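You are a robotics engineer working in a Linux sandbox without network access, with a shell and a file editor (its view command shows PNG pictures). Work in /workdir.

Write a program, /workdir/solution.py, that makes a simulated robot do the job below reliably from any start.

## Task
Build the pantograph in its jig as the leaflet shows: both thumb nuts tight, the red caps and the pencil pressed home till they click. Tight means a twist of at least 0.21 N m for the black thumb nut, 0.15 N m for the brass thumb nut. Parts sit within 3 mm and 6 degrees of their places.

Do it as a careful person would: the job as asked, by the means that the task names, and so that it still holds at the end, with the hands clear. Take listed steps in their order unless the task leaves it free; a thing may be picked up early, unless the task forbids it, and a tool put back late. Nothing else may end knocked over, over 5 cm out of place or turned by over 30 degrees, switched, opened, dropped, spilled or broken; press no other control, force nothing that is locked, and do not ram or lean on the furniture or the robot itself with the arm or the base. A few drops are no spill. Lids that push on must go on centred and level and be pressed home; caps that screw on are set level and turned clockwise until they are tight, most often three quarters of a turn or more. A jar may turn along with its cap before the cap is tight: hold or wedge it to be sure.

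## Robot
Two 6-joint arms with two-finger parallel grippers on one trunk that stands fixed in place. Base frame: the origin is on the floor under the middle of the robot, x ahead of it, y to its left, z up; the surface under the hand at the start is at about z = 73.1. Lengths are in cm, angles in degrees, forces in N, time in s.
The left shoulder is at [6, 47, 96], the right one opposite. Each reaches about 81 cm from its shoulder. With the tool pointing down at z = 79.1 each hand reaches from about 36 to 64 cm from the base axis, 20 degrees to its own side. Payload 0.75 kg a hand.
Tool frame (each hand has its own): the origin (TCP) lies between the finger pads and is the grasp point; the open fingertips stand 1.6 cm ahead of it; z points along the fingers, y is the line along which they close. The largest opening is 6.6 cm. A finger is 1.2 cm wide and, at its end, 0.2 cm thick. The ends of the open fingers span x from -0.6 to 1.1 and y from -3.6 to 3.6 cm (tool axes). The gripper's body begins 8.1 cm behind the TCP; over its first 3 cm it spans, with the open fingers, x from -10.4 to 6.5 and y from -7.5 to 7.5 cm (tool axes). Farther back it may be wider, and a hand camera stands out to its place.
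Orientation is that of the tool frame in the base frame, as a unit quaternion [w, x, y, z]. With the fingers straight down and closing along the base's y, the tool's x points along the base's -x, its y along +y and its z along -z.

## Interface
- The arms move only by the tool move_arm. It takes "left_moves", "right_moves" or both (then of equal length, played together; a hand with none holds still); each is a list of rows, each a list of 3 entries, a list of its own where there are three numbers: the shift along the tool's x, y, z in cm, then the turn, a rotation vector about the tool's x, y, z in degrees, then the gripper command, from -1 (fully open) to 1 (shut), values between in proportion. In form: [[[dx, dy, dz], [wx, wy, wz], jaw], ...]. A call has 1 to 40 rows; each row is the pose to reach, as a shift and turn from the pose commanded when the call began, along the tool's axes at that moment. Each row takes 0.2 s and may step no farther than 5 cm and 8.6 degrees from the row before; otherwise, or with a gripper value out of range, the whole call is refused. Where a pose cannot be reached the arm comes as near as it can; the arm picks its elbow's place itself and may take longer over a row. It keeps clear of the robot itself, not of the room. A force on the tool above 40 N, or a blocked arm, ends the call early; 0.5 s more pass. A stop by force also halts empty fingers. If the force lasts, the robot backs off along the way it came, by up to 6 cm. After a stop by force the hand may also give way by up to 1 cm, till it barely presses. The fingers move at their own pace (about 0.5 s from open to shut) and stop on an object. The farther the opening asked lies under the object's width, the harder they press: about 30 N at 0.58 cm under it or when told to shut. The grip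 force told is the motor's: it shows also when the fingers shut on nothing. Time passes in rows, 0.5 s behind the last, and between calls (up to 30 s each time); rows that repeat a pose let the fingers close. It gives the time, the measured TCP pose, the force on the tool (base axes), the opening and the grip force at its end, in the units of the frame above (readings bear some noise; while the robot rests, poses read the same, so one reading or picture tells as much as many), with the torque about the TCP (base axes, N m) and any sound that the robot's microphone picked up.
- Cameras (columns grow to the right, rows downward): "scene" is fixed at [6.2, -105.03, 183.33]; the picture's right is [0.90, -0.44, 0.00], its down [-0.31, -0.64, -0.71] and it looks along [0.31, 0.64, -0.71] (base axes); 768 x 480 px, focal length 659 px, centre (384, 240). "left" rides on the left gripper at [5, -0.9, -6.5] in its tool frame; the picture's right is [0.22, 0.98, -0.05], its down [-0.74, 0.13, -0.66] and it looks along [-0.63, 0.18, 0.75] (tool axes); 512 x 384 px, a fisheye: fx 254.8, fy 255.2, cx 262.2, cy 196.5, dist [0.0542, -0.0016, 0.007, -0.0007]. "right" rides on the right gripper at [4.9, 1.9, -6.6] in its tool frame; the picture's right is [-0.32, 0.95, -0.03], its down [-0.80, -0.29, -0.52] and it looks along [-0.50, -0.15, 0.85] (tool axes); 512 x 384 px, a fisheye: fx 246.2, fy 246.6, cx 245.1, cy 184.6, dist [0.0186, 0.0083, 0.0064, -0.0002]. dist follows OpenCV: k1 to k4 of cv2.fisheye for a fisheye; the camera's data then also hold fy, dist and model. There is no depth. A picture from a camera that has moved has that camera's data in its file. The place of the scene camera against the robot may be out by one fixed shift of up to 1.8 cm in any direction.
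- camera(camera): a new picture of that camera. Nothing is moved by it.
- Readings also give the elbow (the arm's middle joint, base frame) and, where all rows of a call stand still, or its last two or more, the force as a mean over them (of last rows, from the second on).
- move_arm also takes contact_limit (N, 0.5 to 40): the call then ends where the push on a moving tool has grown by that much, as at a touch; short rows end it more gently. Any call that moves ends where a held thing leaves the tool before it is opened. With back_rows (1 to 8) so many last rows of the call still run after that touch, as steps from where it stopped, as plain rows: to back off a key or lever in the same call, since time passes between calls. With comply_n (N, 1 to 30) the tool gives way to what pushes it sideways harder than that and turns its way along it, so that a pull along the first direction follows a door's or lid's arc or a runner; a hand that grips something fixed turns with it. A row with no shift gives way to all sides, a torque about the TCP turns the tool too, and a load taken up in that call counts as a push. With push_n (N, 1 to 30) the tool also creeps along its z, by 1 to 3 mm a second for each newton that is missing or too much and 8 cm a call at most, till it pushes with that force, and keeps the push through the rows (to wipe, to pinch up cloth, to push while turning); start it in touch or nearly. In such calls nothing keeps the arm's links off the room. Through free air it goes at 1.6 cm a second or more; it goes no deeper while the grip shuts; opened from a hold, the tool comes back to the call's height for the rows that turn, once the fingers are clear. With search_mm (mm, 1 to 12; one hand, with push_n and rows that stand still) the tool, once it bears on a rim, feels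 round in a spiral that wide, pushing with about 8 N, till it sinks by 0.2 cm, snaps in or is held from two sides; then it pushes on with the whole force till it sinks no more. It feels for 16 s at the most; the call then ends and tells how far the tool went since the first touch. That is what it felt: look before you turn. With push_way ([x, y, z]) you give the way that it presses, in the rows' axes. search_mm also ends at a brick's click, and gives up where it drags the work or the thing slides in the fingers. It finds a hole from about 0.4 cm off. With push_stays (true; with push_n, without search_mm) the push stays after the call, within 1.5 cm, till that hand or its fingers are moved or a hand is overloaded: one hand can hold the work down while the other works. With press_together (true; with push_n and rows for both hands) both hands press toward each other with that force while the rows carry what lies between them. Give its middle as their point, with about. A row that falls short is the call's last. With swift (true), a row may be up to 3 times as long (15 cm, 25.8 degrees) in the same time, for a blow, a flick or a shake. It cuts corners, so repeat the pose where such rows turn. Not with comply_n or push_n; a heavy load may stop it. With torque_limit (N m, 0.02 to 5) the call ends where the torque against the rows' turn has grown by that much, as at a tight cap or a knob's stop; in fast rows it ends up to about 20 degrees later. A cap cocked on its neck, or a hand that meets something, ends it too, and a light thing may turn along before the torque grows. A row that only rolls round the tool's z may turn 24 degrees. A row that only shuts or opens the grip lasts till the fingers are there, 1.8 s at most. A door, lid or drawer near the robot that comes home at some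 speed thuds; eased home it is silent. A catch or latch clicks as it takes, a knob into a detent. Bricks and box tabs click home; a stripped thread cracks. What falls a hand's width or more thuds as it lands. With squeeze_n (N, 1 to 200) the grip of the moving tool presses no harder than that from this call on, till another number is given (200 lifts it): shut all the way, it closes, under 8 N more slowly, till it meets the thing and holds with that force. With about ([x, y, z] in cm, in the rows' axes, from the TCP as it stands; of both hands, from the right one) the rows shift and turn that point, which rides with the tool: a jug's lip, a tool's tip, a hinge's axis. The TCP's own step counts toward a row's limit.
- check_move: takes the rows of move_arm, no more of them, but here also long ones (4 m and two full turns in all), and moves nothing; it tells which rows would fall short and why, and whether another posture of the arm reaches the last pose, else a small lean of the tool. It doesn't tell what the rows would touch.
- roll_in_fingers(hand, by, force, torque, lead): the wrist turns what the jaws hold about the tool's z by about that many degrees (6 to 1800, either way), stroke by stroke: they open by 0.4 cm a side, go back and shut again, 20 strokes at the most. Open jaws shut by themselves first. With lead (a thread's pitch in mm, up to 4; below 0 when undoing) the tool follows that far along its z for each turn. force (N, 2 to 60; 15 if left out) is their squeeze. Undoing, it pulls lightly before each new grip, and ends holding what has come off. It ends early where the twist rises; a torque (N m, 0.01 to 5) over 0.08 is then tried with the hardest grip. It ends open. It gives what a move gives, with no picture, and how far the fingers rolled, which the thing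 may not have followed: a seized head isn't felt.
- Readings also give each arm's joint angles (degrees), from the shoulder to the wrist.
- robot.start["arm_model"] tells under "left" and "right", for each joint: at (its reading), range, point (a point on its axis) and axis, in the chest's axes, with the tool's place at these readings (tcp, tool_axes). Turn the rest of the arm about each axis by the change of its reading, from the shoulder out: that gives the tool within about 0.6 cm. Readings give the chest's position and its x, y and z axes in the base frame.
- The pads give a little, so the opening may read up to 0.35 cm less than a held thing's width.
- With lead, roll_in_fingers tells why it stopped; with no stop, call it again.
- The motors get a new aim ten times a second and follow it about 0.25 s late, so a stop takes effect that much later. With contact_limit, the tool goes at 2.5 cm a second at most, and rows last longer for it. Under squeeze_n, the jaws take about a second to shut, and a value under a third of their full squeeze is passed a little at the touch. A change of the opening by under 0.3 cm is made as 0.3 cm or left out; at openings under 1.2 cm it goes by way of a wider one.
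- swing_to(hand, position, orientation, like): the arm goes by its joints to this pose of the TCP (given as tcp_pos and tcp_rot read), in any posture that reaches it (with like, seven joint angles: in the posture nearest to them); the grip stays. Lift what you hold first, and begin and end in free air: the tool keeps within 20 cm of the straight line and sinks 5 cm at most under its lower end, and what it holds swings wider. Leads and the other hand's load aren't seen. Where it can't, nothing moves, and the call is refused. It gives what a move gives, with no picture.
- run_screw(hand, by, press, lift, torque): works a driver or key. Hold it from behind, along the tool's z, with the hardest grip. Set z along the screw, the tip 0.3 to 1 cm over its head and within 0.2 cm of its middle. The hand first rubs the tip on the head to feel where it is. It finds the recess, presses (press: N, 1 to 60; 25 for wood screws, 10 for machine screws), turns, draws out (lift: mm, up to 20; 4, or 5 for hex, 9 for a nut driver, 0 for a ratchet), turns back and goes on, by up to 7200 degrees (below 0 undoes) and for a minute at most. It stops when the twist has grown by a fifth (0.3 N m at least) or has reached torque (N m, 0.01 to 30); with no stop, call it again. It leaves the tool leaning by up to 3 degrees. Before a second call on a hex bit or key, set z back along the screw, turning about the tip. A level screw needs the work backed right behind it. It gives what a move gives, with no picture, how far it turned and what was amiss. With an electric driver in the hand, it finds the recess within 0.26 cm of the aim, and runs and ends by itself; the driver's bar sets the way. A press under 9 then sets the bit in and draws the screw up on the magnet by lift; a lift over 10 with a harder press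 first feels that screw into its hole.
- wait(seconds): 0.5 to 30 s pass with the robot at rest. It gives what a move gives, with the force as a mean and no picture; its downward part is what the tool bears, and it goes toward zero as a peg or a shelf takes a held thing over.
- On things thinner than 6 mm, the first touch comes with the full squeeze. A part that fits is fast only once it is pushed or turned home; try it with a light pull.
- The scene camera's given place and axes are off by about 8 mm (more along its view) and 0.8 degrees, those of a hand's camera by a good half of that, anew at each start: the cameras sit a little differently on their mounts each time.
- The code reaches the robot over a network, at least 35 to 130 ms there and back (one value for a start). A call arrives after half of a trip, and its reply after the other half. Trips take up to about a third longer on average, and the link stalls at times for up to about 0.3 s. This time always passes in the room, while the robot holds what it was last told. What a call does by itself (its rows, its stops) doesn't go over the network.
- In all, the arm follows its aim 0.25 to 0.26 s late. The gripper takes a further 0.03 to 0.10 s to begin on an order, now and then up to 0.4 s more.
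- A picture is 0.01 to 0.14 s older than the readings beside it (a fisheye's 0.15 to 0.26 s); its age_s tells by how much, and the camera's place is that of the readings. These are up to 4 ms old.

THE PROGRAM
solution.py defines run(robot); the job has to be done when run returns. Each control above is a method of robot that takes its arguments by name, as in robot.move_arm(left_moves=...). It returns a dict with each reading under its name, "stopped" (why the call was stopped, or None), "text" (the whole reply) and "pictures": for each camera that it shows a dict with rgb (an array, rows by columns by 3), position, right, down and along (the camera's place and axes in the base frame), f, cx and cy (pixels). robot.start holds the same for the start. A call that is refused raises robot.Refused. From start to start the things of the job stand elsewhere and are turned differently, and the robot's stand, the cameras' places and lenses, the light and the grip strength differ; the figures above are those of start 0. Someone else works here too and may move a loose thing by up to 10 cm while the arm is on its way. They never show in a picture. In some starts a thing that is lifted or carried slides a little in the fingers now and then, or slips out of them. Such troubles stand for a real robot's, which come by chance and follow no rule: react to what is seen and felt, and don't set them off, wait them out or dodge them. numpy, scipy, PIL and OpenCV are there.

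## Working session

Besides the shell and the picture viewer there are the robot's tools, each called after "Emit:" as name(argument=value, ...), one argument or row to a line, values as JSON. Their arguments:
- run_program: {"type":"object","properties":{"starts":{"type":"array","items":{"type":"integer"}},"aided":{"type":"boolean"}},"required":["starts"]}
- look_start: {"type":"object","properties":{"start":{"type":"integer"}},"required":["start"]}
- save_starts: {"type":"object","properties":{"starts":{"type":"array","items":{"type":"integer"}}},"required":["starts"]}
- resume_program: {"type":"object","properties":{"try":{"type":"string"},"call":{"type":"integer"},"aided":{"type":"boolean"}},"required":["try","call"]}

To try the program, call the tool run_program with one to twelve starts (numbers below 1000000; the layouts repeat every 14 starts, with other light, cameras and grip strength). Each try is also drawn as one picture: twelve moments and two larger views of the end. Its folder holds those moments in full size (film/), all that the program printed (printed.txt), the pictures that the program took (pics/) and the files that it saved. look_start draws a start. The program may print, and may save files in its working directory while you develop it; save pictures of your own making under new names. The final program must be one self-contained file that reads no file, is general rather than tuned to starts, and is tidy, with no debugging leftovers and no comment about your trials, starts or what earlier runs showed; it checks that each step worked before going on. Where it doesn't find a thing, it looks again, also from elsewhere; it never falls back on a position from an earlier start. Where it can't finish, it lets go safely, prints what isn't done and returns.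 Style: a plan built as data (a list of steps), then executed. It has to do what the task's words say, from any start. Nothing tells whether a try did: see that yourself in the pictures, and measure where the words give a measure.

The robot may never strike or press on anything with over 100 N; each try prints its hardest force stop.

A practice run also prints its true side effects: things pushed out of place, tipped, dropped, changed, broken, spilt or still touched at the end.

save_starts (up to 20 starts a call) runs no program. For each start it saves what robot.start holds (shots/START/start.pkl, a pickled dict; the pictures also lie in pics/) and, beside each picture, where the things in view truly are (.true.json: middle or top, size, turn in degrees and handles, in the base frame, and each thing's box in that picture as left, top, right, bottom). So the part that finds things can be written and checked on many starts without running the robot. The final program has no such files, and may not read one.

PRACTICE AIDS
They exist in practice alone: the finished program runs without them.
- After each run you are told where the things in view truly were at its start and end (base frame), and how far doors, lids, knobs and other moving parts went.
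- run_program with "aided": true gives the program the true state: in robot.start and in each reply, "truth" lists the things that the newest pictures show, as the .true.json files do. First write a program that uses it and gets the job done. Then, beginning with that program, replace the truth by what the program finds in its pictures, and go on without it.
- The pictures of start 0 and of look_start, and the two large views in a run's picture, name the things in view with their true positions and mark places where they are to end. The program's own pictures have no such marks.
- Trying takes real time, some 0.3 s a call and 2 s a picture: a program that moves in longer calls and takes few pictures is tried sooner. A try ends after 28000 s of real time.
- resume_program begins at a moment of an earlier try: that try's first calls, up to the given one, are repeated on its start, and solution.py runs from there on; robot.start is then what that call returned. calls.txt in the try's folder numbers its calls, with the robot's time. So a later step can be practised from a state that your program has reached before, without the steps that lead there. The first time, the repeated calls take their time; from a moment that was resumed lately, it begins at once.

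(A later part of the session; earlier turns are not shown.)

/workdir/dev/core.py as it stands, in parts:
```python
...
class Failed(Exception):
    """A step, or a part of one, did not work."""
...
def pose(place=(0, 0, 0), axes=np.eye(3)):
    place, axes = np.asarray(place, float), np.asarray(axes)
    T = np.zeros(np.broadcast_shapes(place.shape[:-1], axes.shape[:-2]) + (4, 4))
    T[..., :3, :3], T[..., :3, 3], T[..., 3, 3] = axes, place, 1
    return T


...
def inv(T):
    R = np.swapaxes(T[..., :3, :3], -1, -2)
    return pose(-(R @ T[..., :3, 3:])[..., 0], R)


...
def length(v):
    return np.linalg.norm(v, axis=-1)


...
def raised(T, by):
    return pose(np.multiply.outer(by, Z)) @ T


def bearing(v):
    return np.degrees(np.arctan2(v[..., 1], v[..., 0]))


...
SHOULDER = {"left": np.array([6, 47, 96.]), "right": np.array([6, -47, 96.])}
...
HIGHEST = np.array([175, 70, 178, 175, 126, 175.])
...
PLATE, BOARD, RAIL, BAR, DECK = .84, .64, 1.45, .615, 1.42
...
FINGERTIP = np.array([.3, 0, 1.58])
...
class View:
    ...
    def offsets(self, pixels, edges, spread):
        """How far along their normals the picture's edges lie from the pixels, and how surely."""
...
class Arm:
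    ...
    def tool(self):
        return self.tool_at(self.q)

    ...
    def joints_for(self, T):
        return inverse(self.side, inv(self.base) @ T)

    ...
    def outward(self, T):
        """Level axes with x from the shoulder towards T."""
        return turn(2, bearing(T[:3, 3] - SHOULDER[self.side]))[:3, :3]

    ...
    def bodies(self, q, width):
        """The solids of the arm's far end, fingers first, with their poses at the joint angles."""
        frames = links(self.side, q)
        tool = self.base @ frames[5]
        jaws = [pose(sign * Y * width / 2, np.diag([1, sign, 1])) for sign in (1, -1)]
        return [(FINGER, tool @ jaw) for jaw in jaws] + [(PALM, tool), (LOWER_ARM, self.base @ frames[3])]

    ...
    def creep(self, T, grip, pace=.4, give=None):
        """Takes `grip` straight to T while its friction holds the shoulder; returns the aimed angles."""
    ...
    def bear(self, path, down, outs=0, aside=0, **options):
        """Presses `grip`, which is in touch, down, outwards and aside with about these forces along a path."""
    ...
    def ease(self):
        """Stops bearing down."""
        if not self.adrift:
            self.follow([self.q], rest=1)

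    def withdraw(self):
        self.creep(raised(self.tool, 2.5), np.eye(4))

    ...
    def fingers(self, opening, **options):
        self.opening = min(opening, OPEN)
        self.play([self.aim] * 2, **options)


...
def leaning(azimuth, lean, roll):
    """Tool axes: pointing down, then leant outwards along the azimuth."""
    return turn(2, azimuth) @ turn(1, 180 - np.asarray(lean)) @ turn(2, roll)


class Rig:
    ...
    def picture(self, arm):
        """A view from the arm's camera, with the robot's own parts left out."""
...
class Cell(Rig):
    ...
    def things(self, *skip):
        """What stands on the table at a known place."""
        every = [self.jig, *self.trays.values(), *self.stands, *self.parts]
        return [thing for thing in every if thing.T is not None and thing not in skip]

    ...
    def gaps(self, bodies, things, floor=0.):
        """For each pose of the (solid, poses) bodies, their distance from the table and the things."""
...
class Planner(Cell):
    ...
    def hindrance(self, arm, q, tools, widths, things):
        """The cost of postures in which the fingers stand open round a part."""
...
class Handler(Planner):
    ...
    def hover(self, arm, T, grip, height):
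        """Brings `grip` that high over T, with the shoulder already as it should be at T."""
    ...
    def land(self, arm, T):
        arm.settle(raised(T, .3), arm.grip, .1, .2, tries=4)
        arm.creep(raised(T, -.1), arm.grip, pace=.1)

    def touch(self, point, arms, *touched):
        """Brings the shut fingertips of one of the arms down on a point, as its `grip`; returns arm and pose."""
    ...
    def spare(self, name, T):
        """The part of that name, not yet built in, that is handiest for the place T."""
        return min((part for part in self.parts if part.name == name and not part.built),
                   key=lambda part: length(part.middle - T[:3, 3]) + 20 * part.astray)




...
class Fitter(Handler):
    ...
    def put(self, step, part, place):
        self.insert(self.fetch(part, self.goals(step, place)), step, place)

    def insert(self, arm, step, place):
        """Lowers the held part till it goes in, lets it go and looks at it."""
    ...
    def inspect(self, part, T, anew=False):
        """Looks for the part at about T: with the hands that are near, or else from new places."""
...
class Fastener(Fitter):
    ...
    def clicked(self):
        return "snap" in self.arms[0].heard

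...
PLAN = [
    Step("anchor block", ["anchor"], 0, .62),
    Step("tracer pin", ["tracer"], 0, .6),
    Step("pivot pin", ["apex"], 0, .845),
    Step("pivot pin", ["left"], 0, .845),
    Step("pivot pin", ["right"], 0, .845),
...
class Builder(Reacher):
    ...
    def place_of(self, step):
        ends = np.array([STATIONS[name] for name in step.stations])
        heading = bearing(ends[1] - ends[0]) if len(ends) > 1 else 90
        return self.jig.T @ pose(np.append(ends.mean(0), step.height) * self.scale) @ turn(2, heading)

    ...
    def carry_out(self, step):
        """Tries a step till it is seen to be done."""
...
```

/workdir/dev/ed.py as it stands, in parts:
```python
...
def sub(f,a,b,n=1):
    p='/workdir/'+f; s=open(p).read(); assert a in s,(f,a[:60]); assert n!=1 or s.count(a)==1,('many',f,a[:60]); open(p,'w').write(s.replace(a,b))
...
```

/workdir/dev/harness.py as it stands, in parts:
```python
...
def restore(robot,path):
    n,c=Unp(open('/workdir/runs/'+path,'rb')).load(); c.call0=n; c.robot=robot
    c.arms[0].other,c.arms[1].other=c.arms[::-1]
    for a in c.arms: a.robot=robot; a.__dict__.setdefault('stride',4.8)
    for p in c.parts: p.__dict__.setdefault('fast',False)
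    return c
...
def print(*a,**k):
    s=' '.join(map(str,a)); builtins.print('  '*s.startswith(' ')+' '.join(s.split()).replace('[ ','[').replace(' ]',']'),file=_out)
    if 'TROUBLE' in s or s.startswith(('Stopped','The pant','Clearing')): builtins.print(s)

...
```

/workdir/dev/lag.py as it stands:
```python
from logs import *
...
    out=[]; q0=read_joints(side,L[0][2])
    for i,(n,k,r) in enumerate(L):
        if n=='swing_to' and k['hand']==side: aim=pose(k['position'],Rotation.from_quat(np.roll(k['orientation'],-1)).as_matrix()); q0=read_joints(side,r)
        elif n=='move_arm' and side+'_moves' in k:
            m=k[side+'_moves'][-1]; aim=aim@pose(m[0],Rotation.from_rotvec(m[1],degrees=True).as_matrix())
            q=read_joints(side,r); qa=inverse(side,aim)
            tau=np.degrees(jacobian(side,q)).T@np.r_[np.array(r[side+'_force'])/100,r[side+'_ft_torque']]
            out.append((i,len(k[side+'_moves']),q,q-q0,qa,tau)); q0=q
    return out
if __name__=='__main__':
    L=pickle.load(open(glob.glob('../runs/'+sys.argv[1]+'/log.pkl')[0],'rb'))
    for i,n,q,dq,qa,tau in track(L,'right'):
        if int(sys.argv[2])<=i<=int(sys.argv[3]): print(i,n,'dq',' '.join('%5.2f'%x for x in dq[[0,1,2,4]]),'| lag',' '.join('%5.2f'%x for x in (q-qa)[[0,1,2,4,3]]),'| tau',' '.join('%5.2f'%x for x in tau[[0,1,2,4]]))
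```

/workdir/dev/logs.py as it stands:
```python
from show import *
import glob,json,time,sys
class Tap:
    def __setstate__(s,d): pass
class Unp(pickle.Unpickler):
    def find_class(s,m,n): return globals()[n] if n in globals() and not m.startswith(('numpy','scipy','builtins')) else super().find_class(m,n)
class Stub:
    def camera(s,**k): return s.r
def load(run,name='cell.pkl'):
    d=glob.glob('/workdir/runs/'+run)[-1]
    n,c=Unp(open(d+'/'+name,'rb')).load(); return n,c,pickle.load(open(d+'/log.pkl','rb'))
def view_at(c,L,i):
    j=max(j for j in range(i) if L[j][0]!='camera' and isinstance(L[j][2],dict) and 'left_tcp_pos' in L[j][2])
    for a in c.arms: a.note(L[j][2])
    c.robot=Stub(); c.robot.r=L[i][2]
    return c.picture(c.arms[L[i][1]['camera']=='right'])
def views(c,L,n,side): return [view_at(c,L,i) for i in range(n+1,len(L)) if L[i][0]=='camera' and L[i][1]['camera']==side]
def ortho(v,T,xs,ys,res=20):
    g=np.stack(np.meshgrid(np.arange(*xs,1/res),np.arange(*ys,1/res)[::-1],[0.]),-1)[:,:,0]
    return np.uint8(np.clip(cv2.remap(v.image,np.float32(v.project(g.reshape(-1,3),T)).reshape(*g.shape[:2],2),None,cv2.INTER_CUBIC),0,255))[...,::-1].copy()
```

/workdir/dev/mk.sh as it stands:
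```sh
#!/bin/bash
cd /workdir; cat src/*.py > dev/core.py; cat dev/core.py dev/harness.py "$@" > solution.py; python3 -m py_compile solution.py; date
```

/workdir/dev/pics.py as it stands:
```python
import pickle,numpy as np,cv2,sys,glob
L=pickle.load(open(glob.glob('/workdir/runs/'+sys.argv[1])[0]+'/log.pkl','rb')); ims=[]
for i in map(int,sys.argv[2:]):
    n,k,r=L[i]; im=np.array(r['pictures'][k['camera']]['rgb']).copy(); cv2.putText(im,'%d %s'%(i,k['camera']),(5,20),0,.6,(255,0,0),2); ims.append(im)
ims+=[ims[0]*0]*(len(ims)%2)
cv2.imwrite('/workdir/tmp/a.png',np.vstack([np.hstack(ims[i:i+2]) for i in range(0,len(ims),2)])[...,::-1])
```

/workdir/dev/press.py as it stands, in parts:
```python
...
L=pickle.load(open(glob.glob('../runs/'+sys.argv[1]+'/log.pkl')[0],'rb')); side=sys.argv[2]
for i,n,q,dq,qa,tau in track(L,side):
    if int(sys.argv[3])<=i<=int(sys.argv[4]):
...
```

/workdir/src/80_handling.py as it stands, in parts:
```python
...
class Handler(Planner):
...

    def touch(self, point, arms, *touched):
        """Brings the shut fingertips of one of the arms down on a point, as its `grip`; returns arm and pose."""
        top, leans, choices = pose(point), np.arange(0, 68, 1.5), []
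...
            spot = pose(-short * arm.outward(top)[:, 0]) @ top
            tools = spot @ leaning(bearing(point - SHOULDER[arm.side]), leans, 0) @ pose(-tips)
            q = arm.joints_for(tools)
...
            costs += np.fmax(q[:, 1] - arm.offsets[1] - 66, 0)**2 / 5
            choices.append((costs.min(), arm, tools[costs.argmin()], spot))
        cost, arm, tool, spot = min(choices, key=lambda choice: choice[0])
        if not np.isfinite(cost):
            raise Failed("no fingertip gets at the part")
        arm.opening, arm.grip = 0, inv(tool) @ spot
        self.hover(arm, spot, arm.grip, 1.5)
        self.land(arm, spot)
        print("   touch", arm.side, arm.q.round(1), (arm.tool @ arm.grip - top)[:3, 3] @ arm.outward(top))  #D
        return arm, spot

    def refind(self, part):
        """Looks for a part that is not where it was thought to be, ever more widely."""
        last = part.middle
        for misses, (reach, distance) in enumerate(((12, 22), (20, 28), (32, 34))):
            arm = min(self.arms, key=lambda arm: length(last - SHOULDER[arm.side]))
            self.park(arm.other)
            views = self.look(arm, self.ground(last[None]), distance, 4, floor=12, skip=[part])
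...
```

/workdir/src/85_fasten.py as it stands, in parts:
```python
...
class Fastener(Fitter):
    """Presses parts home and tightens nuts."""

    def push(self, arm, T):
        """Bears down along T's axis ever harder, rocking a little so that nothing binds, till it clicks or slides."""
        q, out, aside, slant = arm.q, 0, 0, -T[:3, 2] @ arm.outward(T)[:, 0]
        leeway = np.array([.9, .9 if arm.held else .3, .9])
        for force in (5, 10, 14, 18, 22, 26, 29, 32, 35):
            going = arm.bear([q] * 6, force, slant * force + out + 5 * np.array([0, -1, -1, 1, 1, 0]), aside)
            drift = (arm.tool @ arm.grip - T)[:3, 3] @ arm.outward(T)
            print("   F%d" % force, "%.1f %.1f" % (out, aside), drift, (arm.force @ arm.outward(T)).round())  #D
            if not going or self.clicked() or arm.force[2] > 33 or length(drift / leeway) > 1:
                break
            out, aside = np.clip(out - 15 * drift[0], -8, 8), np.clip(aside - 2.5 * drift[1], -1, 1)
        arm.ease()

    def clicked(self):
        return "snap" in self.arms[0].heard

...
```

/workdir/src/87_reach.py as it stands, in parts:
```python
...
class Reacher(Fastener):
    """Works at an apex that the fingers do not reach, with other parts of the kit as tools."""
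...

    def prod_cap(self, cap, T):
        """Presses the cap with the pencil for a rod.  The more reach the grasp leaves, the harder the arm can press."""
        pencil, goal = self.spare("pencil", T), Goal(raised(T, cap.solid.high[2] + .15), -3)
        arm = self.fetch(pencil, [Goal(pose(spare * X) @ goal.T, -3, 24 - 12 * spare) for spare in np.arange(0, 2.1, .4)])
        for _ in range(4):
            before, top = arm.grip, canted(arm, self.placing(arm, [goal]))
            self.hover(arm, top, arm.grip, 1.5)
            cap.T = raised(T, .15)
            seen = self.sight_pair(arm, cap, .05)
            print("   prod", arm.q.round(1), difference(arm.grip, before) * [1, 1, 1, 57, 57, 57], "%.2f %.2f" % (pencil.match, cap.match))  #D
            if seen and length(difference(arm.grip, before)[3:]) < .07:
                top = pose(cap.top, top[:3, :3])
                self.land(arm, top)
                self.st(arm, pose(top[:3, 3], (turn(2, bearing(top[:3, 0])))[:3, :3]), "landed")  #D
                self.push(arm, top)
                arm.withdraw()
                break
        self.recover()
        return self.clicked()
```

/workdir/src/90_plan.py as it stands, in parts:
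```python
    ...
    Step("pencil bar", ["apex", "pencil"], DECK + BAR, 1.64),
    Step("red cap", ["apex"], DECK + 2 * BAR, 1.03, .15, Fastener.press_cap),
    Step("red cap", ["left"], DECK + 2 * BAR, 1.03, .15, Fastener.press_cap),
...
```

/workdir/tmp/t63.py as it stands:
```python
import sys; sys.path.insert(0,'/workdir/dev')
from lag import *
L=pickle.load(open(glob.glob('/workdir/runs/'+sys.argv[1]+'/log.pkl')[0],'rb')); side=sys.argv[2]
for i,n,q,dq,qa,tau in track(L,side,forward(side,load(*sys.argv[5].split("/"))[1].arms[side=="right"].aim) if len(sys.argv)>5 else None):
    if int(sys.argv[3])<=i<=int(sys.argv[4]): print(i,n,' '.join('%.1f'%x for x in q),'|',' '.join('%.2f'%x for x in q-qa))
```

```bash
cd /workdir/dev && sed -i 's/^def track(L,side):/def track(L,side,aim=None):/; s/    aim=None; out=\[\]/    out=[]/' lag.py && sed -i 's/in track(L,side):/in track(L,side,forward(side,load(*sys.argv[5].split("\/"))[1].arms[side=="right"].aim) if len(sys.argv)>5 else None):/' ../tmp/t63.py; grep -v "^(" ../runs/067_start71/trace.txt | sed -n '10,24p' | cut -c1-110; python3 ../tmp/t63.py 067_start71 right 30 72 063_start71/cell_0335.pkl
```

```text
  pecked [-0.09 -0.06 -0.05] [-0.1 -0.8 -0.2] [18. 0. -2.]
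  pecked [0.03 -0.03 -0.15] [-0.2 -2.4 0.1] [17. 2. -2.]
  settled [-0.1 -0.13 0.11] [-0.1 -0.6 0.1] [15. 2. -3.]
  pecked [-0.04 -0.16 -0.16] [0.2 -2. -0.2] [15. 2. -3.]
  pecked [-0.07 -0.16 -0.6] [0.3 -3.3 -0.1] [13. 1. -3.]
  seated True 0.76 90 [-0.02 -0.02 -0.01 0.52 -1.44 -4.41]
  touch right [35.2 69.1 41.8 -0.6 13.8 0.4] [0.04 -0.02 0.01]
  touch right [35.2 68.8 43.3 -0.7 10.9 0.5] [0.14 -0.06 0.01]
  touch right [35.2 68.6 44.6 0.6 9.6 -1.1] [-0.04 -0.03 -0.29]
  touch right [35.2 69. 42.7 -0.4 12.7 0.] [-0.07 -0.02 -0.33]
  touch right [35.2 68.8 44. -1.2 10.3 0.9] [-0.03 -0.09 -0.33]
  touch right [35.2 69. 42.9 -1. 12.5 0.7] [-0.09 -0.06 -0.35]
  touch right [35.3 69.5 41.8 -0.5 14.1 0.3] [-0.16 0.03 -0.61]
  touch right [35.2 68.4 45.6 0.1 8.3 -0.5] [-0.13 -0.02 -0.48]
  touch right [35.2 68.6 43.7 1.6 10.7 -2.] [0.1 0.11 0.05]
30 6 36.5 68.9 44.1 -5.4 7.1 4.8 | -0.13 2.24 -0.57 0.17 0.32 -0.47
31 2 36.5 68.5 41.1 -3.5 12.6 2.9 | 0.11 1.91 0.26 0.37 0.37 -0.45
32 3 36.4 68.8 42.7 -3.5 10.4 2.9 | 0.07 2.56 -0.66 0.56 0.89 -0.70
33 3 36.4 68.8 44.0 -4.7 7.7 4.5 | -0.08 2.36 -0.45 -0.11 0.44 0.36
34 4 36.3 69.0 45.4 -5.1 4.9 4.9 | -0.09 2.45 -0.80 0.86 1.08 -0.59
35 2 36.3 69.2 45.9 -3.7 4.0 3.3 | -0.15 2.62 -0.32 2.23 0.16 -2.22
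36 7 36.4 68.1 36.6 -1.3 22.2 1.0 | -0.00 1.24 1.33 0.45 -0.47 -0.30
39 7 36.3 69.0 38.6 -0.3 16.9 -0.6 | -0.09 1.15 -0.49 0.90 1.10 -0.90
40 3 36.4 69.3 40.6 -1.2 13.4 0.4 | -0.12 2.61 -0.53 0.08 0.72 -0.11
41 1 36.4 69.1 39.9 -1.0 14.4 0.1 | -0.14 2.14 0.62 0.46 -0.10 -0.57
42 1 36.4 69.3 40.7 -1.2 13.3 0.4 | -0.10 2.45 -0.11 0.32 0.13 -0.37
43 1 36.4 69.2 40.3 -0.9 14.1 0.0 | -0.14 2.19 1.05 0.74 -0.43 -0.84
44 4 36.4 69.1 41.9 -1.4 11.0 0.7 | -0.10 2.24 -0.17 0.45 0.26 -0.40
45 6 36.4 68.9 42.5 -1.2 10.5 0.5 | -0.04 0.39 0.06 0.51 -0.82 -0.52
46 6 36.4 68.6 43.1 -1.1 10.4 0.6 | -0.07 -1.13 0.18 0.59 -1.29 -0.44
47 6 36.4 68.6 43.2 -1.4 10.6 0.7 | -0.05 -1.39 0.03 0.33 -1.33 -0.30
48 3 36.4 68.3 43.4 -2.6 10.4 1.7 | -0.01 2.07 0.56 -0.94 -0.17 0.61
49 7 36.4 67.5 35.3 -1.7 24.9 0.7 | -0.10 1.47 1.12 0.25 -0.27 -0.24
50 7 36.4 68.6 39.4 -1.3 16.0 0.4 | -0.07 0.77 0.32 -0.13 0.21 0.08
51 4 36.4 68.8 42.4 -2.7 10.8 1.8 | -0.07 2.53 -0.08 -1.09 -0.03 1.00
52 1 36.4 68.7 41.6 -0.7 12.5 -0.2 | -0.14 2.16 0.96 0.99 -0.18 -1.00
53 1 36.4 68.8 42.2 -0.2 11.5 -0.7 | 0.08 2.41 0.10 1.10 0.17 -1.24
54 1 36.4 68.7 41.6 -0.5 12.6 -0.4 | -0.03 2.19 0.95 0.80 0.13 -0.90
55 5 36.3 68.9 43.4 -1.5 8.2 0.8 | -0.06 2.47 -0.41 0.33 0.23 -0.31
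56 6 36.3 68.9 43.4 -2.4 8.2 1.5 | -0.02 0.58 -0.42 -0.56 -0.20 0.44
57 6 36.9 68.9 43.5 -0.3 8.3 -0.4 | 0.20 -0.58 -0.85 1.50 -0.51 -1.50
58 3 36.9 68.9 43.2 1.9 8.5 -2.5 | -0.04 2.22 0.15 2.51 0.32 -2.39
59 7 36.9 68.1 34.7 0.9 23.6 -1.4 | 0.01 1.54 1.21 0.93 -0.39 -0.95
60 7 36.2 68.3 40.1 -0.9 15.8 -0.2 | -0.11 0.49 0.98 0.49 -0.01 -0.72
61 3 36.3 68.6 43.8 -0.9 9.5 -0.1 | -0.24 2.54 0.27 0.55 0.15 -0.79
62 2 36.3 68.4 42.8 -0.9 10.9 -0.1 | -0.22 2.16 1.29 0.69 -0.41 -0.97
63 4 36.3 68.6 44.7 -0.3 6.8 -0.9 | -0.26 2.48 -0.06 1.69 0.37 -2.05
64 6 36.2 68.7 44.8 -1.3 6.9 0.2 | -0.18 0.47 -0.34 -0.74 -0.39 0.74
65 6 36.2 68.7 44.7 1.4 7.2 -2.7 | -0.78 -0.63 -0.89 1.95 -0.40 -2.17
66 6 36.3 68.7 45.0 -1.2 6.5 -0.0 | -0.85 -0.98 -0.66 -0.67 -1.17 0.51
67 3 36.2 68.3 45.7 -2.0 5.9 0.6 | -0.14 1.93 1.25 -0.47 -0.62 0.33
68 7 36.2 67.4 36.3 -1.2 23.3 -0.3 | -0.10 1.41 1.14 0.29 -0.24 -0.34
69 7 36.4 68.8 39.4 -0.5 16.3 -0.6 | -0.07 0.92 0.30 0.88 0.52 -1.14
70 3 36.2 69.0 41.9 -0.5 12.0 -0.3 | -0.07 2.52 -0.07 0.89 0.41 -0.83
71 2 36.4 68.9 40.9 -1.6 13.3 0.9 | -0.18 2.20 0.74 -0.10 0.06 0.22
72 6 36.4 69.1 42.8 -1.2 9.9 0.3 | -0.15 2.49 -0.38 0.56 0.84 -0.42
```

```bash
cd /workdir; cat > dev/x29.py <<'E'
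def main(robot):
    c=restore(robot,'063_start71/cell_0335.pkl'); st=PLAN[9]; T=c.place_of(st); cap=c.spare('red cap',T)
    for a in c.arms: a.heard=''
    c.put(st,cap,T)
    for aside in (0,0,0,.25,-.25,.4,-.4,.6,-.6,.4,.3):
        arm,top=c.touch(cap.top,c.arms,cap); q=arm.q; at=lambda:(arm.tool@arm.grip-top)[:3,3]@arm.outward(top); ds=[at()]
        for force in (5,10,12):
            arm.bear([q]*6,force,2,aside*(force>5)); ds.append(at())
        arm.ease(); arm.creep(pose(arm.outward(top)@(-1.5,0,.2))@arm.tool@arm.grip,arm.grip,pace=.2); ds.append(at()); arm.withdraw()
        c.inspect(cap,raised(T,.15))
        builtins.print(aside,' '.join(str((100*d).astype(int)) for d in ds),c.clicked(),'%.2f'%cap.match,(cap.T-T)[:3,3])
        if cap.astray: break
E
dev/mk.sh dev/x29.py
```

```text
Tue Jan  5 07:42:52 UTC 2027
```

Emit:
resume_program(
  try="063_start71",
  call=335,
)

```text
start 71: the program ran to its end; ended at 845 s after 63 calls; force stops 0; side effects: pg cap0 is still touched; picture: runs/068_start71/film.png
truly, at the start (base frame, cm): anchor block middle [46.1, -28.7, 74.2], turned 151.0 degrees; tracer pin middle [48.4, -41.8, 74.5], turned 29.0 degrees; pivot pin middle [34.2, -36.0, 74.6], turned 84.0 degrees; pivot pin middle [35.1, -41.1, 74.6], turned 103.0 degrees; pivot pin middle [37.5, -46.1, 74.6], turned -9.0 degrees; anchor bar middle [64.6, 43.0, 73.7], turned 163.0 degrees; pencil bar middle [63.4, 38.4, 74.5], turned 163.0 degrees; short bar middle [55.2, 36.4, 73.7], turned -10.0 degrees; short bar middle [53.9, 31.3, 73.7], turned 159.0 degrees; black thumb nut middle [50.0, -35.9, 73.5], turned -115.0 degrees; brass thumb nut middle [45.3, -38.4, 73.5], turned -116.0 degrees; pivot cap middle [35.2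, -32.9, 73.4], turned 64.0 degrees; pivot cap middle [40.7, -40.7, 73.4], turned 116.0 degrees; pivot cap middle [44.3, -45.0, 73.4], turned -172.0 degrees; green pencil middle [54.3, -38.2, 77.6], turned -149.0 degrees; parts board middle [43.3, -37.4, 74.7], turned -59.0 degrees
truly, at the end (base frame, cm): anchor block middle [46.4, 16.6, 74.5], turned -92.0 degrees; tracer pin middle [45.8, -1.9, 74.8], turned 88.0 degrees; pivot pin middle [67.8, -2.5, 74.9], turned 180.0 degrees; pivot pin middle [57.1, 7.0, 74.9], turned 48.0 degrees; pivot pin middle [56.5, -11.4, 74.9], turned 29.0 degrees; anchor bar middle [57.1, 7.1, 74.8], turned -42.0 degrees; pencil bar middle [56.6, -11.3, 76.2], turned -142.0 degrees; short bar middle [51.5, 2.6, 75.4], turned -141.0 degrees; short bar middle [51.1, -6.6, 74.8], turned 139.0 degrees; black thumb nut middle [50.0, -35.9, 73.5], turned -115.0 degrees; brass thumb nut middle [45.3, -38.4, 73.5], turned -116.0 degrees; pivot cap middle [67.3, -10.3, 81.6], turned -118.0 degrees; pivot cap middle [40.7, -40.7, 73.4], turned 116.0 degrees; pivot cap middle [44.3, -45.0, 73.4], turned -172.0 degrees; green pencil middle [54.3, -38.2, 77.6], turned -149.0 degrees; leaflet middle [81.8, -2.0, 85.2], turned -89.0 degrees
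0 [  2 -10   0] [  1 -15  -6] [-12  -3 -12] [-14   0 -15] [-163   -2   89] False 0.79 [-0.04  0.05  0.14]
0 [ 7 11 -1] [ 4  7 -5] [-17  84 -44] [-17  83 -47] [-142  105   49] False 0.25 [0.   0.   0.25]
```

```bash
cd /workdir/dev && sed -i "s/' '.join('%.2f'%x for x in q-qa))/' '.join('%.2f'%x for x in q-qa),'|',' '.join('%.1f'%x for x in tau))/" ../tmp/t63.py; python3 ../tmp/t63.py 068_start71 right 48 59 063_start71/cell_0335.pkl; python3 ../tmp/t63.py 063_start76 right 370 378; python3 pics.py 068_start71 60 61; python3 -c "
import cv2; im=cv2.imread('/workdir/tmp/a.png'); cv2.imwrite('/workdir/tmp/a.png',cv2.resize(cv2.hconcat([im[50:200,170:350],im[50:200,690:870]]),None,fx=3,fy=3,interpolation=cv2.INTER_CUBIC))"
```

```text
49 7 36.5 68.4 39.7 -2.2 16.0 1.5 | 0.12 0.43 0.77 -0.85 0.18 0.94 | -0.7 -1.1 0.7 -0.0 0.8 0.0
50 4 36.5 68.5 43.5 0.0 9.3 -0.7 | 0.01 2.50 -0.15 1.71 0.43 -1.58 | 0.8 -0.2 -2.4 0.0 -1.2 -0.0
51 1 36.3 68.4 42.4 -1.3 10.8 0.8 | 0.03 2.23 0.34 -0.12 0.47 0.41 | -0.7 1.6 1.7 0.0 0.9 0.0
52 1 36.4 68.5 42.9 -1.5 9.8 0.5 | -0.18 2.41 -0.74 0.12 0.88 -0.07 | -0.6 -0.3 -1.7 -0.0 -0.8 0.0
53 6 36.5 68.5 45.0 -1.5 5.7 0.5 | -0.08 2.34 -0.42 0.41 0.18 -0.71 | 1.0 -0.7 -2.5 -0.0 -1.1 -0.0
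54 6 36.5 68.4 45.3 -2.4 5.4 1.5 | -0.05 0.57 -0.63 -0.86 -0.27 0.95 | 1.1 -4.2 -3.7 0.1 -1.5 0.0
55 6 37.1 68.4 45.9 -1.6 5.2 0.9 | 0.51 -0.68 -0.49 -0.08 -0.92 0.33 | 1.0 -9.8 -6.7 0.0 -2.8 0.0
56 6 37.1 68.4 45.9 -2.6 5.2 2.0 | 0.54 -1.12 -0.73 -1.07 -1.10 1.44 | 2.0 -11.0 -8.3 0.0 -3.4 -0.0
57 3 37.1 68.4 46.0 -1.2 5.0 0.7 | -0.07 2.26 0.10 1.44 0.15 -1.35 | 0.6 0.3 -0.7 -0.1 -0.3 -0.1
58 8 37.2 67.8 39.0 -0.8 23.4 0.2 | 0.01 1.78 0.73 0.12 -0.37 -0.24 | -0.3 1.7 1.9 0.0 0.9 0.0
59 8 37.2 67.0 32.7 -0.4 32.9 -0.1 | -0.10 1.59 0.67 0.48 -0.13 -0.48 | 0.0 2.1 3.0 -0.0 2.1 -0.0
370 4 34.6 67.0 46.0 -1.1 12.7 -1.1 | 0.19 1.59 -0.05 -0.99 0.63 1.14 | -0.4 -0.8 -1.7 0.0 -0.8 0.0
371 1 34.6 66.9 47.3 -1.8 10.2 -0.7 | 0.20 1.85 -0.22 -1.26 0.84 1.14 | -0.2 -1.1 -2.1 0.0 -0.9 0.0
372 5 34.5 66.7 51.0 -2.1 2.4 -0.5 | 0.16 1.66 -0.09 -0.53 0.46 0.26 | 1.0 -0.8 -2.0 0.0 -0.7 0.0
373 6 34.4 66.7 51.1 -2.0 2.2 -0.5 | 0.01 0.19 -0.58 -0.17 -0.38 0.33 | 0.7 -5.9 -5.0 0.0 -2.1 0.0
374 6 34.8 66.6 51.3 -3.8 2.2 1.1 | 0.21 -1.11 -0.86 -2.00 -0.84 1.90 | 2.0 -11.4 -8.1 0.0 -3.2 0.0
375 3 34.8 66.7 51.0 0.0 2.3 -2.9 | 0.07 1.98 0.03 3.48 0.40 -3.72 | 0.1 0.3 0.4 0.0 0.0 0.0
376 7 34.7 67.5 39.4 0.5 26.3 -3.7 | -0.05 2.72 1.51 -0.02 -0.57 -0.27 | -0.5 3.6 2.5 -0.0 0.9 0.0
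```

View /workdir/tmp/a.png

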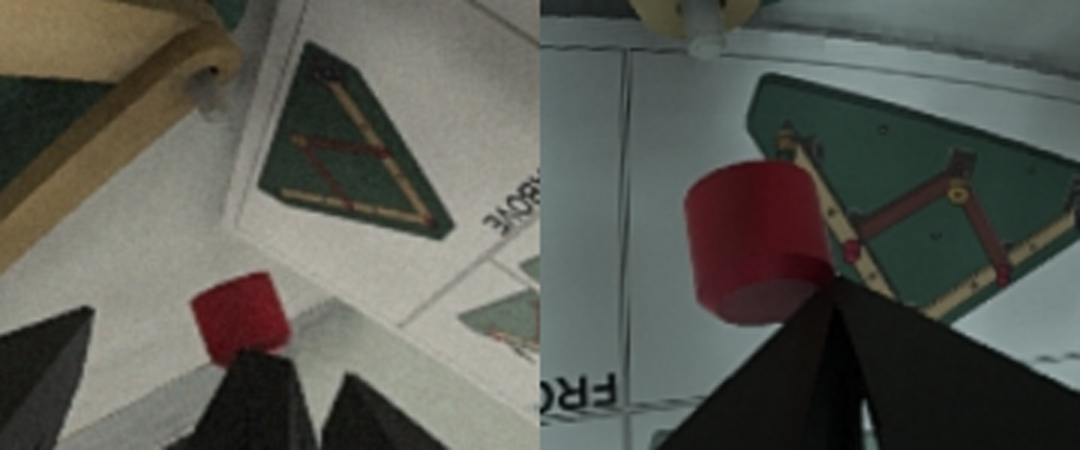

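```bash
cd /workdir; cat > dev/x29.py <<'E'
def touch(c,point,roll,lean):
    arm=c.arms[1]; spot=pose(point); leans=np.arange(45,68,1.)
    tools=spot@leaning(bearing(point-SHOULDER[arm.side]),leans,roll)@pose(-FINGERTIP-(.6,-.1*np.sign(roll),0))
    q=arm.joints_for(tools); k=np.nanargmin(np.abs(q[:,4]-lean))
    arm.opening,arm.grip=0,inv(tools[k])@spot
    c.hover(arm,spot,arm.grip,1.5); c.land(arm,spot); return arm,spot
def main(robot):
    c=restore(robot,'063_start71/cell_0335.pkl'); st=PLAN[9]; T=c.place_of(st); cap=c.spare('red cap',T)
    for a in c.arms: a.heard=''
    c.put(st,cap,T)
    for roll in ROLLS:
        arm,top=touch(c,cap.top,roll,10); q=arm.q; at=lambda:(arm.tool@arm.grip-top)[:3,3]@arm.outward(top); ds=[at()]
        gap=c.gaps(arm.bodies(q[None],0)[2:3],c.things(cap))[0]
        for force in (5,10,12):
            arm.bear([q]*6,force,2); ds.append(at())
        arm.ease(); arm.withdraw()
        c.inspect(cap,raised(T,.15))
        builtins.print(roll,'%.1f gap %.1f'%(q[1],gap),' '.join(str((100*d).astype(int)) for d in ds),c.clicked(),'%.2f'%cap.match,'%.2f'%(cap.T-T)[2,3])
        if cap.astray:
            arm.fingers(4); c.picture(arm); break
ROLLS=(35,-35)*5
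E
dev/mk.sh dev/x29.py
```

```text
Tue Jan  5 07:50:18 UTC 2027
```

Emit:
resume_program(
  try="063_start71",
  call=335,
)

```text
start 71: the program ran to its end; ended at 955 s after 142 calls; force stops 0; side effects: none; picture: runs/069_start71/film.png
truly, at the start (base frame, cm): anchor block middle [46.1, -28.7, 74.2], turned 151.0 degrees; tracer pin middle [48.4, -41.8, 74.5], turned 29.0 degrees; pivot pin middle [34.2, -36.0, 74.6], turned 84.0 degrees; pivot pin middle [35.1, -41.1, 74.6], turned 103.0 degrees; pivot pin middle [37.5, -46.1, 74.6], turned -9.0 degrees; anchor bar middle [64.6, 43.0, 73.7], turned 163.0 degrees; pencil bar middle [63.4, 38.4, 74.5], turned 163.0 degrees; short bar middle [55.2, 36.4, 73.7], turned -10.0 degrees; short bar middle [53.9, 31.3, 73.7], turned 159.0 degrees; black thumb nut middle [50.0, -35.9, 73.5], turned -115.0 degrees; brass thumb nut middle [45.3, -38.4, 73.5], turned -116.0 degrees; pivot cap middle [35.2, -32.9, 73.4], turned 64.0 degrees; pivot cap middle [40.7, -40.7, 73.4], turned 116.0 degrees; pivot cap middle [44.3, -45.0, 73.4], turned -172.0 degrees; green pencil middle [54.3, -38.2, 77.6], turned -149.0 degrees; parts board middle [43.3, -37.4, 74.7], turned -59.0 degrees
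truly, at the end (base frame, cm): anchor block middle [46.4, 16.6, 74.5], turned -92.0 degrees; tracer pin middle [45.8, -1.9, 74.8], turned 88.0 degrees; pivot pin middle [67.7, -2.7, 74.9], turned 179.0 degrees; pivot pin middle [57.1, 6.9, 74.9], turned 50.0 degrees; pivot pin middle [56.4, -11.5, 74.9], turned 28.0 degrees; anchor bar middle [57.0, 6.9, 74.8], turned -42.0 degrees; pencil bar middle [56.4, -11.5, 76.2], turned -142.0 degrees; short bar middle [51.4, 2.4, 75.4], turned -142.0 degrees; short bar middle [51.0, -6.7, 74.8], turned 138.0 degrees; black thumb nut middle [50.0, -35.9, 73.5], turned -115.0 degrees; brass thumb nut middle [45.3, -38.4, 73.5], turned -116.0 degrees; pivot cap middle [67.7, -2.7, 76.6], turned -180.0 degrees; pivot cap middle [40.7, -40.7, 73.4], turned 116.0 degrees; pivot cap middle [44.3, -45.0, 73.4], turned -172.0 degrees; green pencil middle [54.3, -38.2, 77.6], turned -149.0 degrees; leaflet middle [81.8, -2.0, 85.2], turned -89.0 degrees
35 69.2 gap 0.9 [9 8 0] [ 5  6 -6] [  0  24 -15] [ -5  18 -16] False 0.80 0.15
-35 68.8 gap 1.1 [12  0  2] [11  6 -6] [  8   5 -11] [ -3  24 -18] False 0.73 0.14
35 68.5 gap 0.8 [5 0 4] [ 4  0 -5] [-7  3 -9] [-14   7 -13] False 0.82 0.14
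-35 68.7 gap 1.2 [13 -8 21] [ 3 -7 -5] [  0  -2 -10] [ -4  -1 -13] False 0.78 0.13
35 68.2 gap 0.7 [4 9 1] [-6  4 -6] [-15  24 -10] [-17  33 -14] False 0.77 0.15
-35 68.2 gap 0.7 [ 9 -3 -2] [ 9 -3 -7] [  5   9 -12] [  4  14 -18] False 0.77 0.13
35 68.2 gap 0.5 [ 8 -6 -1] [ 5 -6 -5] [  3  -5 -10] [  3   1 -14] False 0.82 0.14
-35 68.5 gap 0.9 [8 9 4] [ 7 10 -4] [  0  27 -16] [ -2  24 -19] False 0.77 0.14
35 68.1 gap 0.7 [-2  5  0] [-9 -2 -8] [-11  16 -15] [-13  15 -17] False 0.79 0.14
-35 69.0 gap 1.0 [14  3  3] [13  7 -5] [  8   2 -10] [ -8  12 -16] False 0.75 0.14
```

```bash
cd /workdir; cat > tmp/e.py <<'E'
import sys,re,glob; sys.path.insert(0,'/workdir/dev')
from ed import *
put('src/80_handling.py','''
    def touch(self, point, arms, *touched):
        """Brings the shut fingertips of one of the arms down on a point, as its `grip`; returns arm and pose.

        A hand that leans far is rolled as well, lest the sharp inner corners of its fingers dig in.
        """
        top, choices = pose(point), []
        leans, rolls = np.array([(lean, roll) for lean in np.arange(0, 68, 1.5)
                                 for roll in ((-35, 35) if lean > 42 else (0,))]).T
        tips = FINGERTIP + np.outer(leans > 0, .6 * X) - np.outer(np.sign(rolls), .1 * Y)
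        for arm, short in itertools.product(arms, (0, .15, .3)):
            spot = pose(-short * arm.outward(top)[:, 0]) @ top
            tools = spot @ leaning(bearing(point - SHOULDER[arm.side]), leans, rolls) @ pose(-tips)
            q = arm.joints_for(tools)
            costs = self.hindrance(arm, q, tools, np.array(0.), self.things(*touched)) + 100 * short**2
            costs += np.fmax(q[:, 1] - arm.offsets[1] - 66, 0)**2 / 2
            choices.append((costs.min(), arm, tools[costs.argmin()], spot))
        cost, arm, tool, spot = min(choices, key=lambda choice: choice[0])
        if not np.isfinite(cost):
            raise Failed("no fingertip gets at the part")
        arm.opening, arm.grip = 0, inv(tool) @ spot
        self.hover(arm, spot, arm.grip, 1.5)
        self.land(arm, spot)
        print("   touch", arm.side, arm.q.round(1), (arm.tool @ arm.grip - top)[:3, 3] @ arm.outward(top))  #D
        return arm, spot
''')
put('src/85_fasten.py','''
    def push(self, arm, T):
        """Bears down along T's axis ever harder, rocking a little so that nothing binds, till it clicks or slides."""
        q, out, aside, slant = arm.q, 0, 0, -T[:3, 2] @ arm.outward(T)[:, 0]
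        leeway = np.array([.9, .9 if arm.held else .42, .9])
        for force in (5, 10, 14, 18, 22, 26, 29, 32, 35):
            rocking = min(force / 4, 5) * np.array([0, -1, -1, 1, 1, 0])
            going = arm.bear([q] * 6, force, slant * force + out + rocking, aside)
            drift = (arm.tool @ arm.grip - T)[:3, 3] @ arm.outward(T)
            print("   F%d" % force, "%.1f %.1f" % (out, aside), drift, (arm.force @ arm.outward(T)).round())  #D
            if not going or self.clicked() or arm.force[2] > 33 or length(drift / leeway) > 1:
                break
            out, aside = np.clip(out - 15 * drift[0], -8, 8), aside - .6 * drift[1]
        arm.ease()
''')
E
python3 tmp/e.py; cat > dev/x29.py <<'E'
def main(robot):
    c=restore(robot,'063_start71/cell_0335.pkl'); c.random=np.random.default_rng(SEED)
    c.carry_out(PLAN[9])
SEED=1
E
dev/mk.sh dev/x29.py; cat > tmp/t64.py <<'E'
import sys; sys.path.insert(0,'/workdir/dev')
from logs import *
for run in sorted(glob.glob('/workdir/runs/06[23]_*')):
    try: cell=sorted(glob.glob(run+'/cell_*'))[9]; n,c=Unp(open(cell,'rb')).load()
    except Exception: continue
    c.arms[0].other,c.arms[1].other=c.arms[::-1]
    if int(run[-2:])>71 and int(run[-2:])!=74: continue
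    def hover(arm,spot,grip,h): q=arm.joints_for(spot@inv(grip)); print(run[-2:],arm.side,(q-arm.offsets*(0,1,0,0,0,0)).round(1),c.gaps(arm.bodies(q[None],0)[2:3],c.things()).round(1)); raise Failed('')
    c.hover=hover
    try: c.touch(raised(c.place_of(PLAN[9]),1.64*c.scale)[:3,3],c.arms)
    except Failed as e:
        if str(e): print(run,e)
E
python3 tmp/t64.py
```

```text
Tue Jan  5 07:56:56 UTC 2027
56 right [30.5 65.6 39.  -0.  33.1  0.2] [3.]
57 right [ 35.7  68.3  45.7  -4.    7.5 -31. ] [0.8]
59 left [-34.2  67.8  37.4   0.3  32.8  -0.3] [3.]
60 right [33.  67.4 36.   0.2 34.4 -0. ] [3.]
62 right [ 35.5  67.5  46.   -2.6   9.6 -32.4] [1.]
63 right [34.1 65.7 40.3 -0.1 32.  -0. ] [3.]
64 right [36.  66.2 45.1  0.8 17.9 33.8] [1.4]
65 right [35.3 64.7 44.7  0.4 28.6 -0.2] [3.]
66 right [34.1 67.9 46.3  2.3  5.7 32.3] [1.3]
67 right [34.3 65.4 41.7 -0.3 30.7  0.2] [3.]
68 right [35.6 66.1 42.8  0.3 21.8 34.3] [2.3]
69 right [34.  67.2 37.9 -0.5 33.1  0.3] [3.]
70 right [30.6 65.8 38.7 -0.  33.1  0.2] [3.]
71 right [ 35.7  68.2  45.9  -4.1   7.5 -30.8] [0.8]
74 right [33.  67.5 35.8  0.2 34.5  0. ] [3.]
```

Emit:
resume_program(
  try="063_start71",
  call=335,
)

```text
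start 71: the program ran to its end; ended at 853 s after 65 calls; force stops 1, the hardest at 40 N; side effects: none; picture: runs/070_start71/film.png
truly, at the start (base frame, cm): anchor block middle [46.1, -28.7, 74.2], turned 151.0 degrees; tracer pin middle [48.4, -41.8, 74.5], turned 29.0 degrees; pivot pin middle [34.2, -36.0, 74.6], turned 84.0 degrees; pivot pin middle [35.1, -41.1, 74.6], turned 103.0 degrees; pivot pin middle [37.5, -46.1, 74.6], turned -9.0 degrees; anchor bar middle [64.6, 43.0, 73.7], turned 163.0 degrees; pencil bar middle [63.4, 38.4, 74.5], turned 163.0 degrees; short bar middle [55.2, 36.4, 73.7], turned -10.0 degrees; short bar middle [53.9, 31.3, 73.7], turned 159.0 degrees; black thumb nut middle [50.0, -35.9, 73.5], turned -115.0 degrees; brass thumb nut middle [45.3, -38.4, 73.5], turned -116.0 degrees; pivot cap middle [35.2, -32.9, 73.4], turned 64.0 degrees; pivot cap middle [40.7, -40.7, 73.4], turned 116.0 degrees; pivot cap middle [44.3, -45.0, 73.4], turned -172.0 degrees; green pencil middle [54.3, -38.2, 77.6], turned -149.0 degrees; parts board middle [43.3, -37.4, 74.7], turned -59.0 degrees
truly, at the end (base frame, cm): anchor block middle [46.4, 16.5, 74.5], turned -92.0 degrees; pivot pin middle [57.1, 7.0, 74.9], turned 50.0 degrees; anchor bar middle [57.1, 7.0, 74.8], turned -42.0 degrees; pencil bar middle [56.5, -11.4, 76.2], turned -142.0 degrees; short bar middle [51.4, 2.5, 75.4], turned -142.0 degrees; short bar middle [51.1, -6.7, 74.8], turned 139.0 degrees; black thumb nut middle [50.0, -35.9, 73.5], turned -115.0 degrees; brass thumb nut middle [45.3, -38.4, 73.5], turned -116.0 degrees; pivot cap middle [67.8, -2.6, 76.5], turned -134.0 degrees; pivot cap middle [40.7, -40.7, 73.4],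 turned 116.0 degrees; pivot cap middle [44.3, -45.0, 73.4], turned -172.0 degrees; green pencil middle [54.3, -38.2, 77.6], turned -149.0 degrees; leaflet middle [81.8, -2.0, 85.2], turned -89.0 degrees; parts board middle [63.3, 36.2, 72.7], turned -107.0 degrees; parts board middle [43.3, -37.5, 74.7], turned -59.0 degrees
   TROUBLE ['apex'] the red cap does not sit as it should
```

```bash
cd /workdir && cut -c1-110 runs/070*/trace.txt
```

```text
  picked right w 1.60/1.68 m 0.79 lean 54 [-0.01 -0.11 1.07] [-0.01 -0.17 1.06]
  grip [0.08 0.01 -0.15 0.63 -1.65 -1.02] m 0.70 [35.4 69.1 35.3 -0.5 24. 0.2] 0
  settled [-0.14 0.04 0.21] [-0. 0.6 0.2] [16. 1. -3.]
  pecked [0.01 0.04 0.11] [0.1 -0.6 0.1] [13. 0. -3.]
  pecked [0.12 -0.08 -0.11] [-0.2 -2.1 0.] [17. -0. -0.]
  settled [-0.09 0.06 0.23] [0.2 -0. 0.1] [14. 1. -3.]
  pecked [-0.11 -0.01 -0.25] [-0. -0.9 -0.1] [16. 0. -4.]
  pecked [-0.13 -0.01 -0.77] [0.1 -2.2 -0.2] [16. 1. -3.]
  seated True 0.80 87 [-0.08 0.01 -0.01 0.75 -1.84 -0.04]
  touch right [35.7 68.2 45.8 -3. 7.4 -32.3] [0.14 0.05 -0.01]
  F5 0.0 0.0 [0.13 0.12 -0.05] [8. 3. 6.]
  F10 -1.9 -0.1 [-0.02 0.2 -0.2] [-5. 0. 16.]
  F14 -1.6 -0.2 [-0.15 0.26 -0.23] [4. 2. 17.]
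  F18 0.6 -0.3 [-0.26 0.24 -0.23] [3. 2. 17.]
  F22 4.5 -0.5 [-0.27 0.15 -0.23] [14. 3. 18.]
  F26 8.0 -0.6 [-0.33 0.08 -0.26] [-1. 2. 21.]
  F29 8.0 -0.6 [-0.37 0.03 -0.26] [2. 2. 21.]
  [42] move_arm: stopped in row 5 (right hand): the force on the tool passed its limit at 40 N (the readings a
  F32 8.0 -0.6 [-0.96 -1.01 -1.39] [2. 1. 1.]
  seated True 0.72 86 [0.04 0.05 0.15 0.91 -0.37 0.76]
  TROUBLE ['apex'] the red cap does not sit as it should
  seated True 0.78 118 [0.06 0.04 -0. -0.78 -1.43 2.64]
  touch right [35.5 68.3 46.8 -0.7 4.8 -34.3] [0.09 -0.08 -0.01]
  F5 0.0 0.0 [-0.13 0.29 -0.12] [-9. -0. 8.]
  F10 2.0 -0.2 [-0.02 0.05 -0.17] [12. 3. 9.]
  [61] move_arm: None ['heard: snap']
  F14 2.3 -0.2 [-0.2 0.14 -0.3] [-1. 0. 15.]
  seated True 0.77 77 [0.06 -0. 0.01 0.1 -1.09 3.13]
cpu 3 calls 65
```

```bash
cd /workdir && cat > tmp/e.py <<'E'
import sys,re,glob; sys.path.insert(0,'/workdir/dev')
from ed import *
sub('src/80_handling.py','if lean > 42 else','if lean > 48 else')
sub('src/80_handling.py','np.fmax(q[:, 1] - arm.offsets[1] - 66, 0)**2 / 2','np.fmax(q[:, 1] - arm.offsets[1] - 63, 0)**2 / 5')
sub('src/85_fasten.py','''        for force in (5, 10, 14, 18, 22, 26, 29, 32, 35):''','''        utmost = 4.1 * (HIGHEST[1] + 3.9 - arm.reading[1])       # the shoulder cannot aim beyond its range
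        for force in np.minimum((5, 10, 14, 18, 22, 26, 29, 32, 35), utmost):''')
sub('src/87_reach.py','''    def prod_cap(self, cap, T):''','''    def press_apex_cap(self, cap, T):
        """An outstretched arm is weak, so the pencil is tried where the fingertips have failed."""
        return (self.prod_cap if cap.setbacks > 3 else self.press_cap)(cap, T)

    def prod_cap(self, cap, T):''')
sub('src/90_plan.py','["apex"], DECK + 2 * BAR, 1.03, .15, Fastener.press_cap','["apex"], DECK + 2 * BAR, 1.03, .15, Reacher.press_apex_cap')
E
python3 tmp/e.py; dev/mk.sh dev/x9.py; python3 tmp/t64.py | cut -c1-50 | head -12
```

```text
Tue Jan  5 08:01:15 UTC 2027
56 right [30.5 61.9 49.8 -0.1 20.1  0.2] [3.]
57 right [ 35.7  68.3  45.7  -4.    7.5 -31. ] [0.
59 left [-34.2  64.   48.4   0.4  19.6  -0.5] [3.]
60 right [33.  63.2 47.6  0.3 21.  -0.1] [3.]
62 right [ 35.5  67.2  47.6  -3.7   6.8 -31.3] [0.
63 right [34.1 62.8 48.4 -0.1 22.2 -0. ] [3.]
64 right [36.4 68.  39.6 -0.2 24.6  0.1] [3.]
65 right [35.3 63.  49.7  0.5 22.3 -0.3] [3.]
66 right [34.1 67.9 46.3  2.3  5.7 32.3] [1.3]
67 right [34.3 62.8 49.5 -0.4 21.1  0.3] [3.]
68 right [36.  67.2 39.6 -0.5 25.4  0.4] [3.]
69 right [34.  63.3 48.8 -0.8 20.   0.5] [3.]
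```

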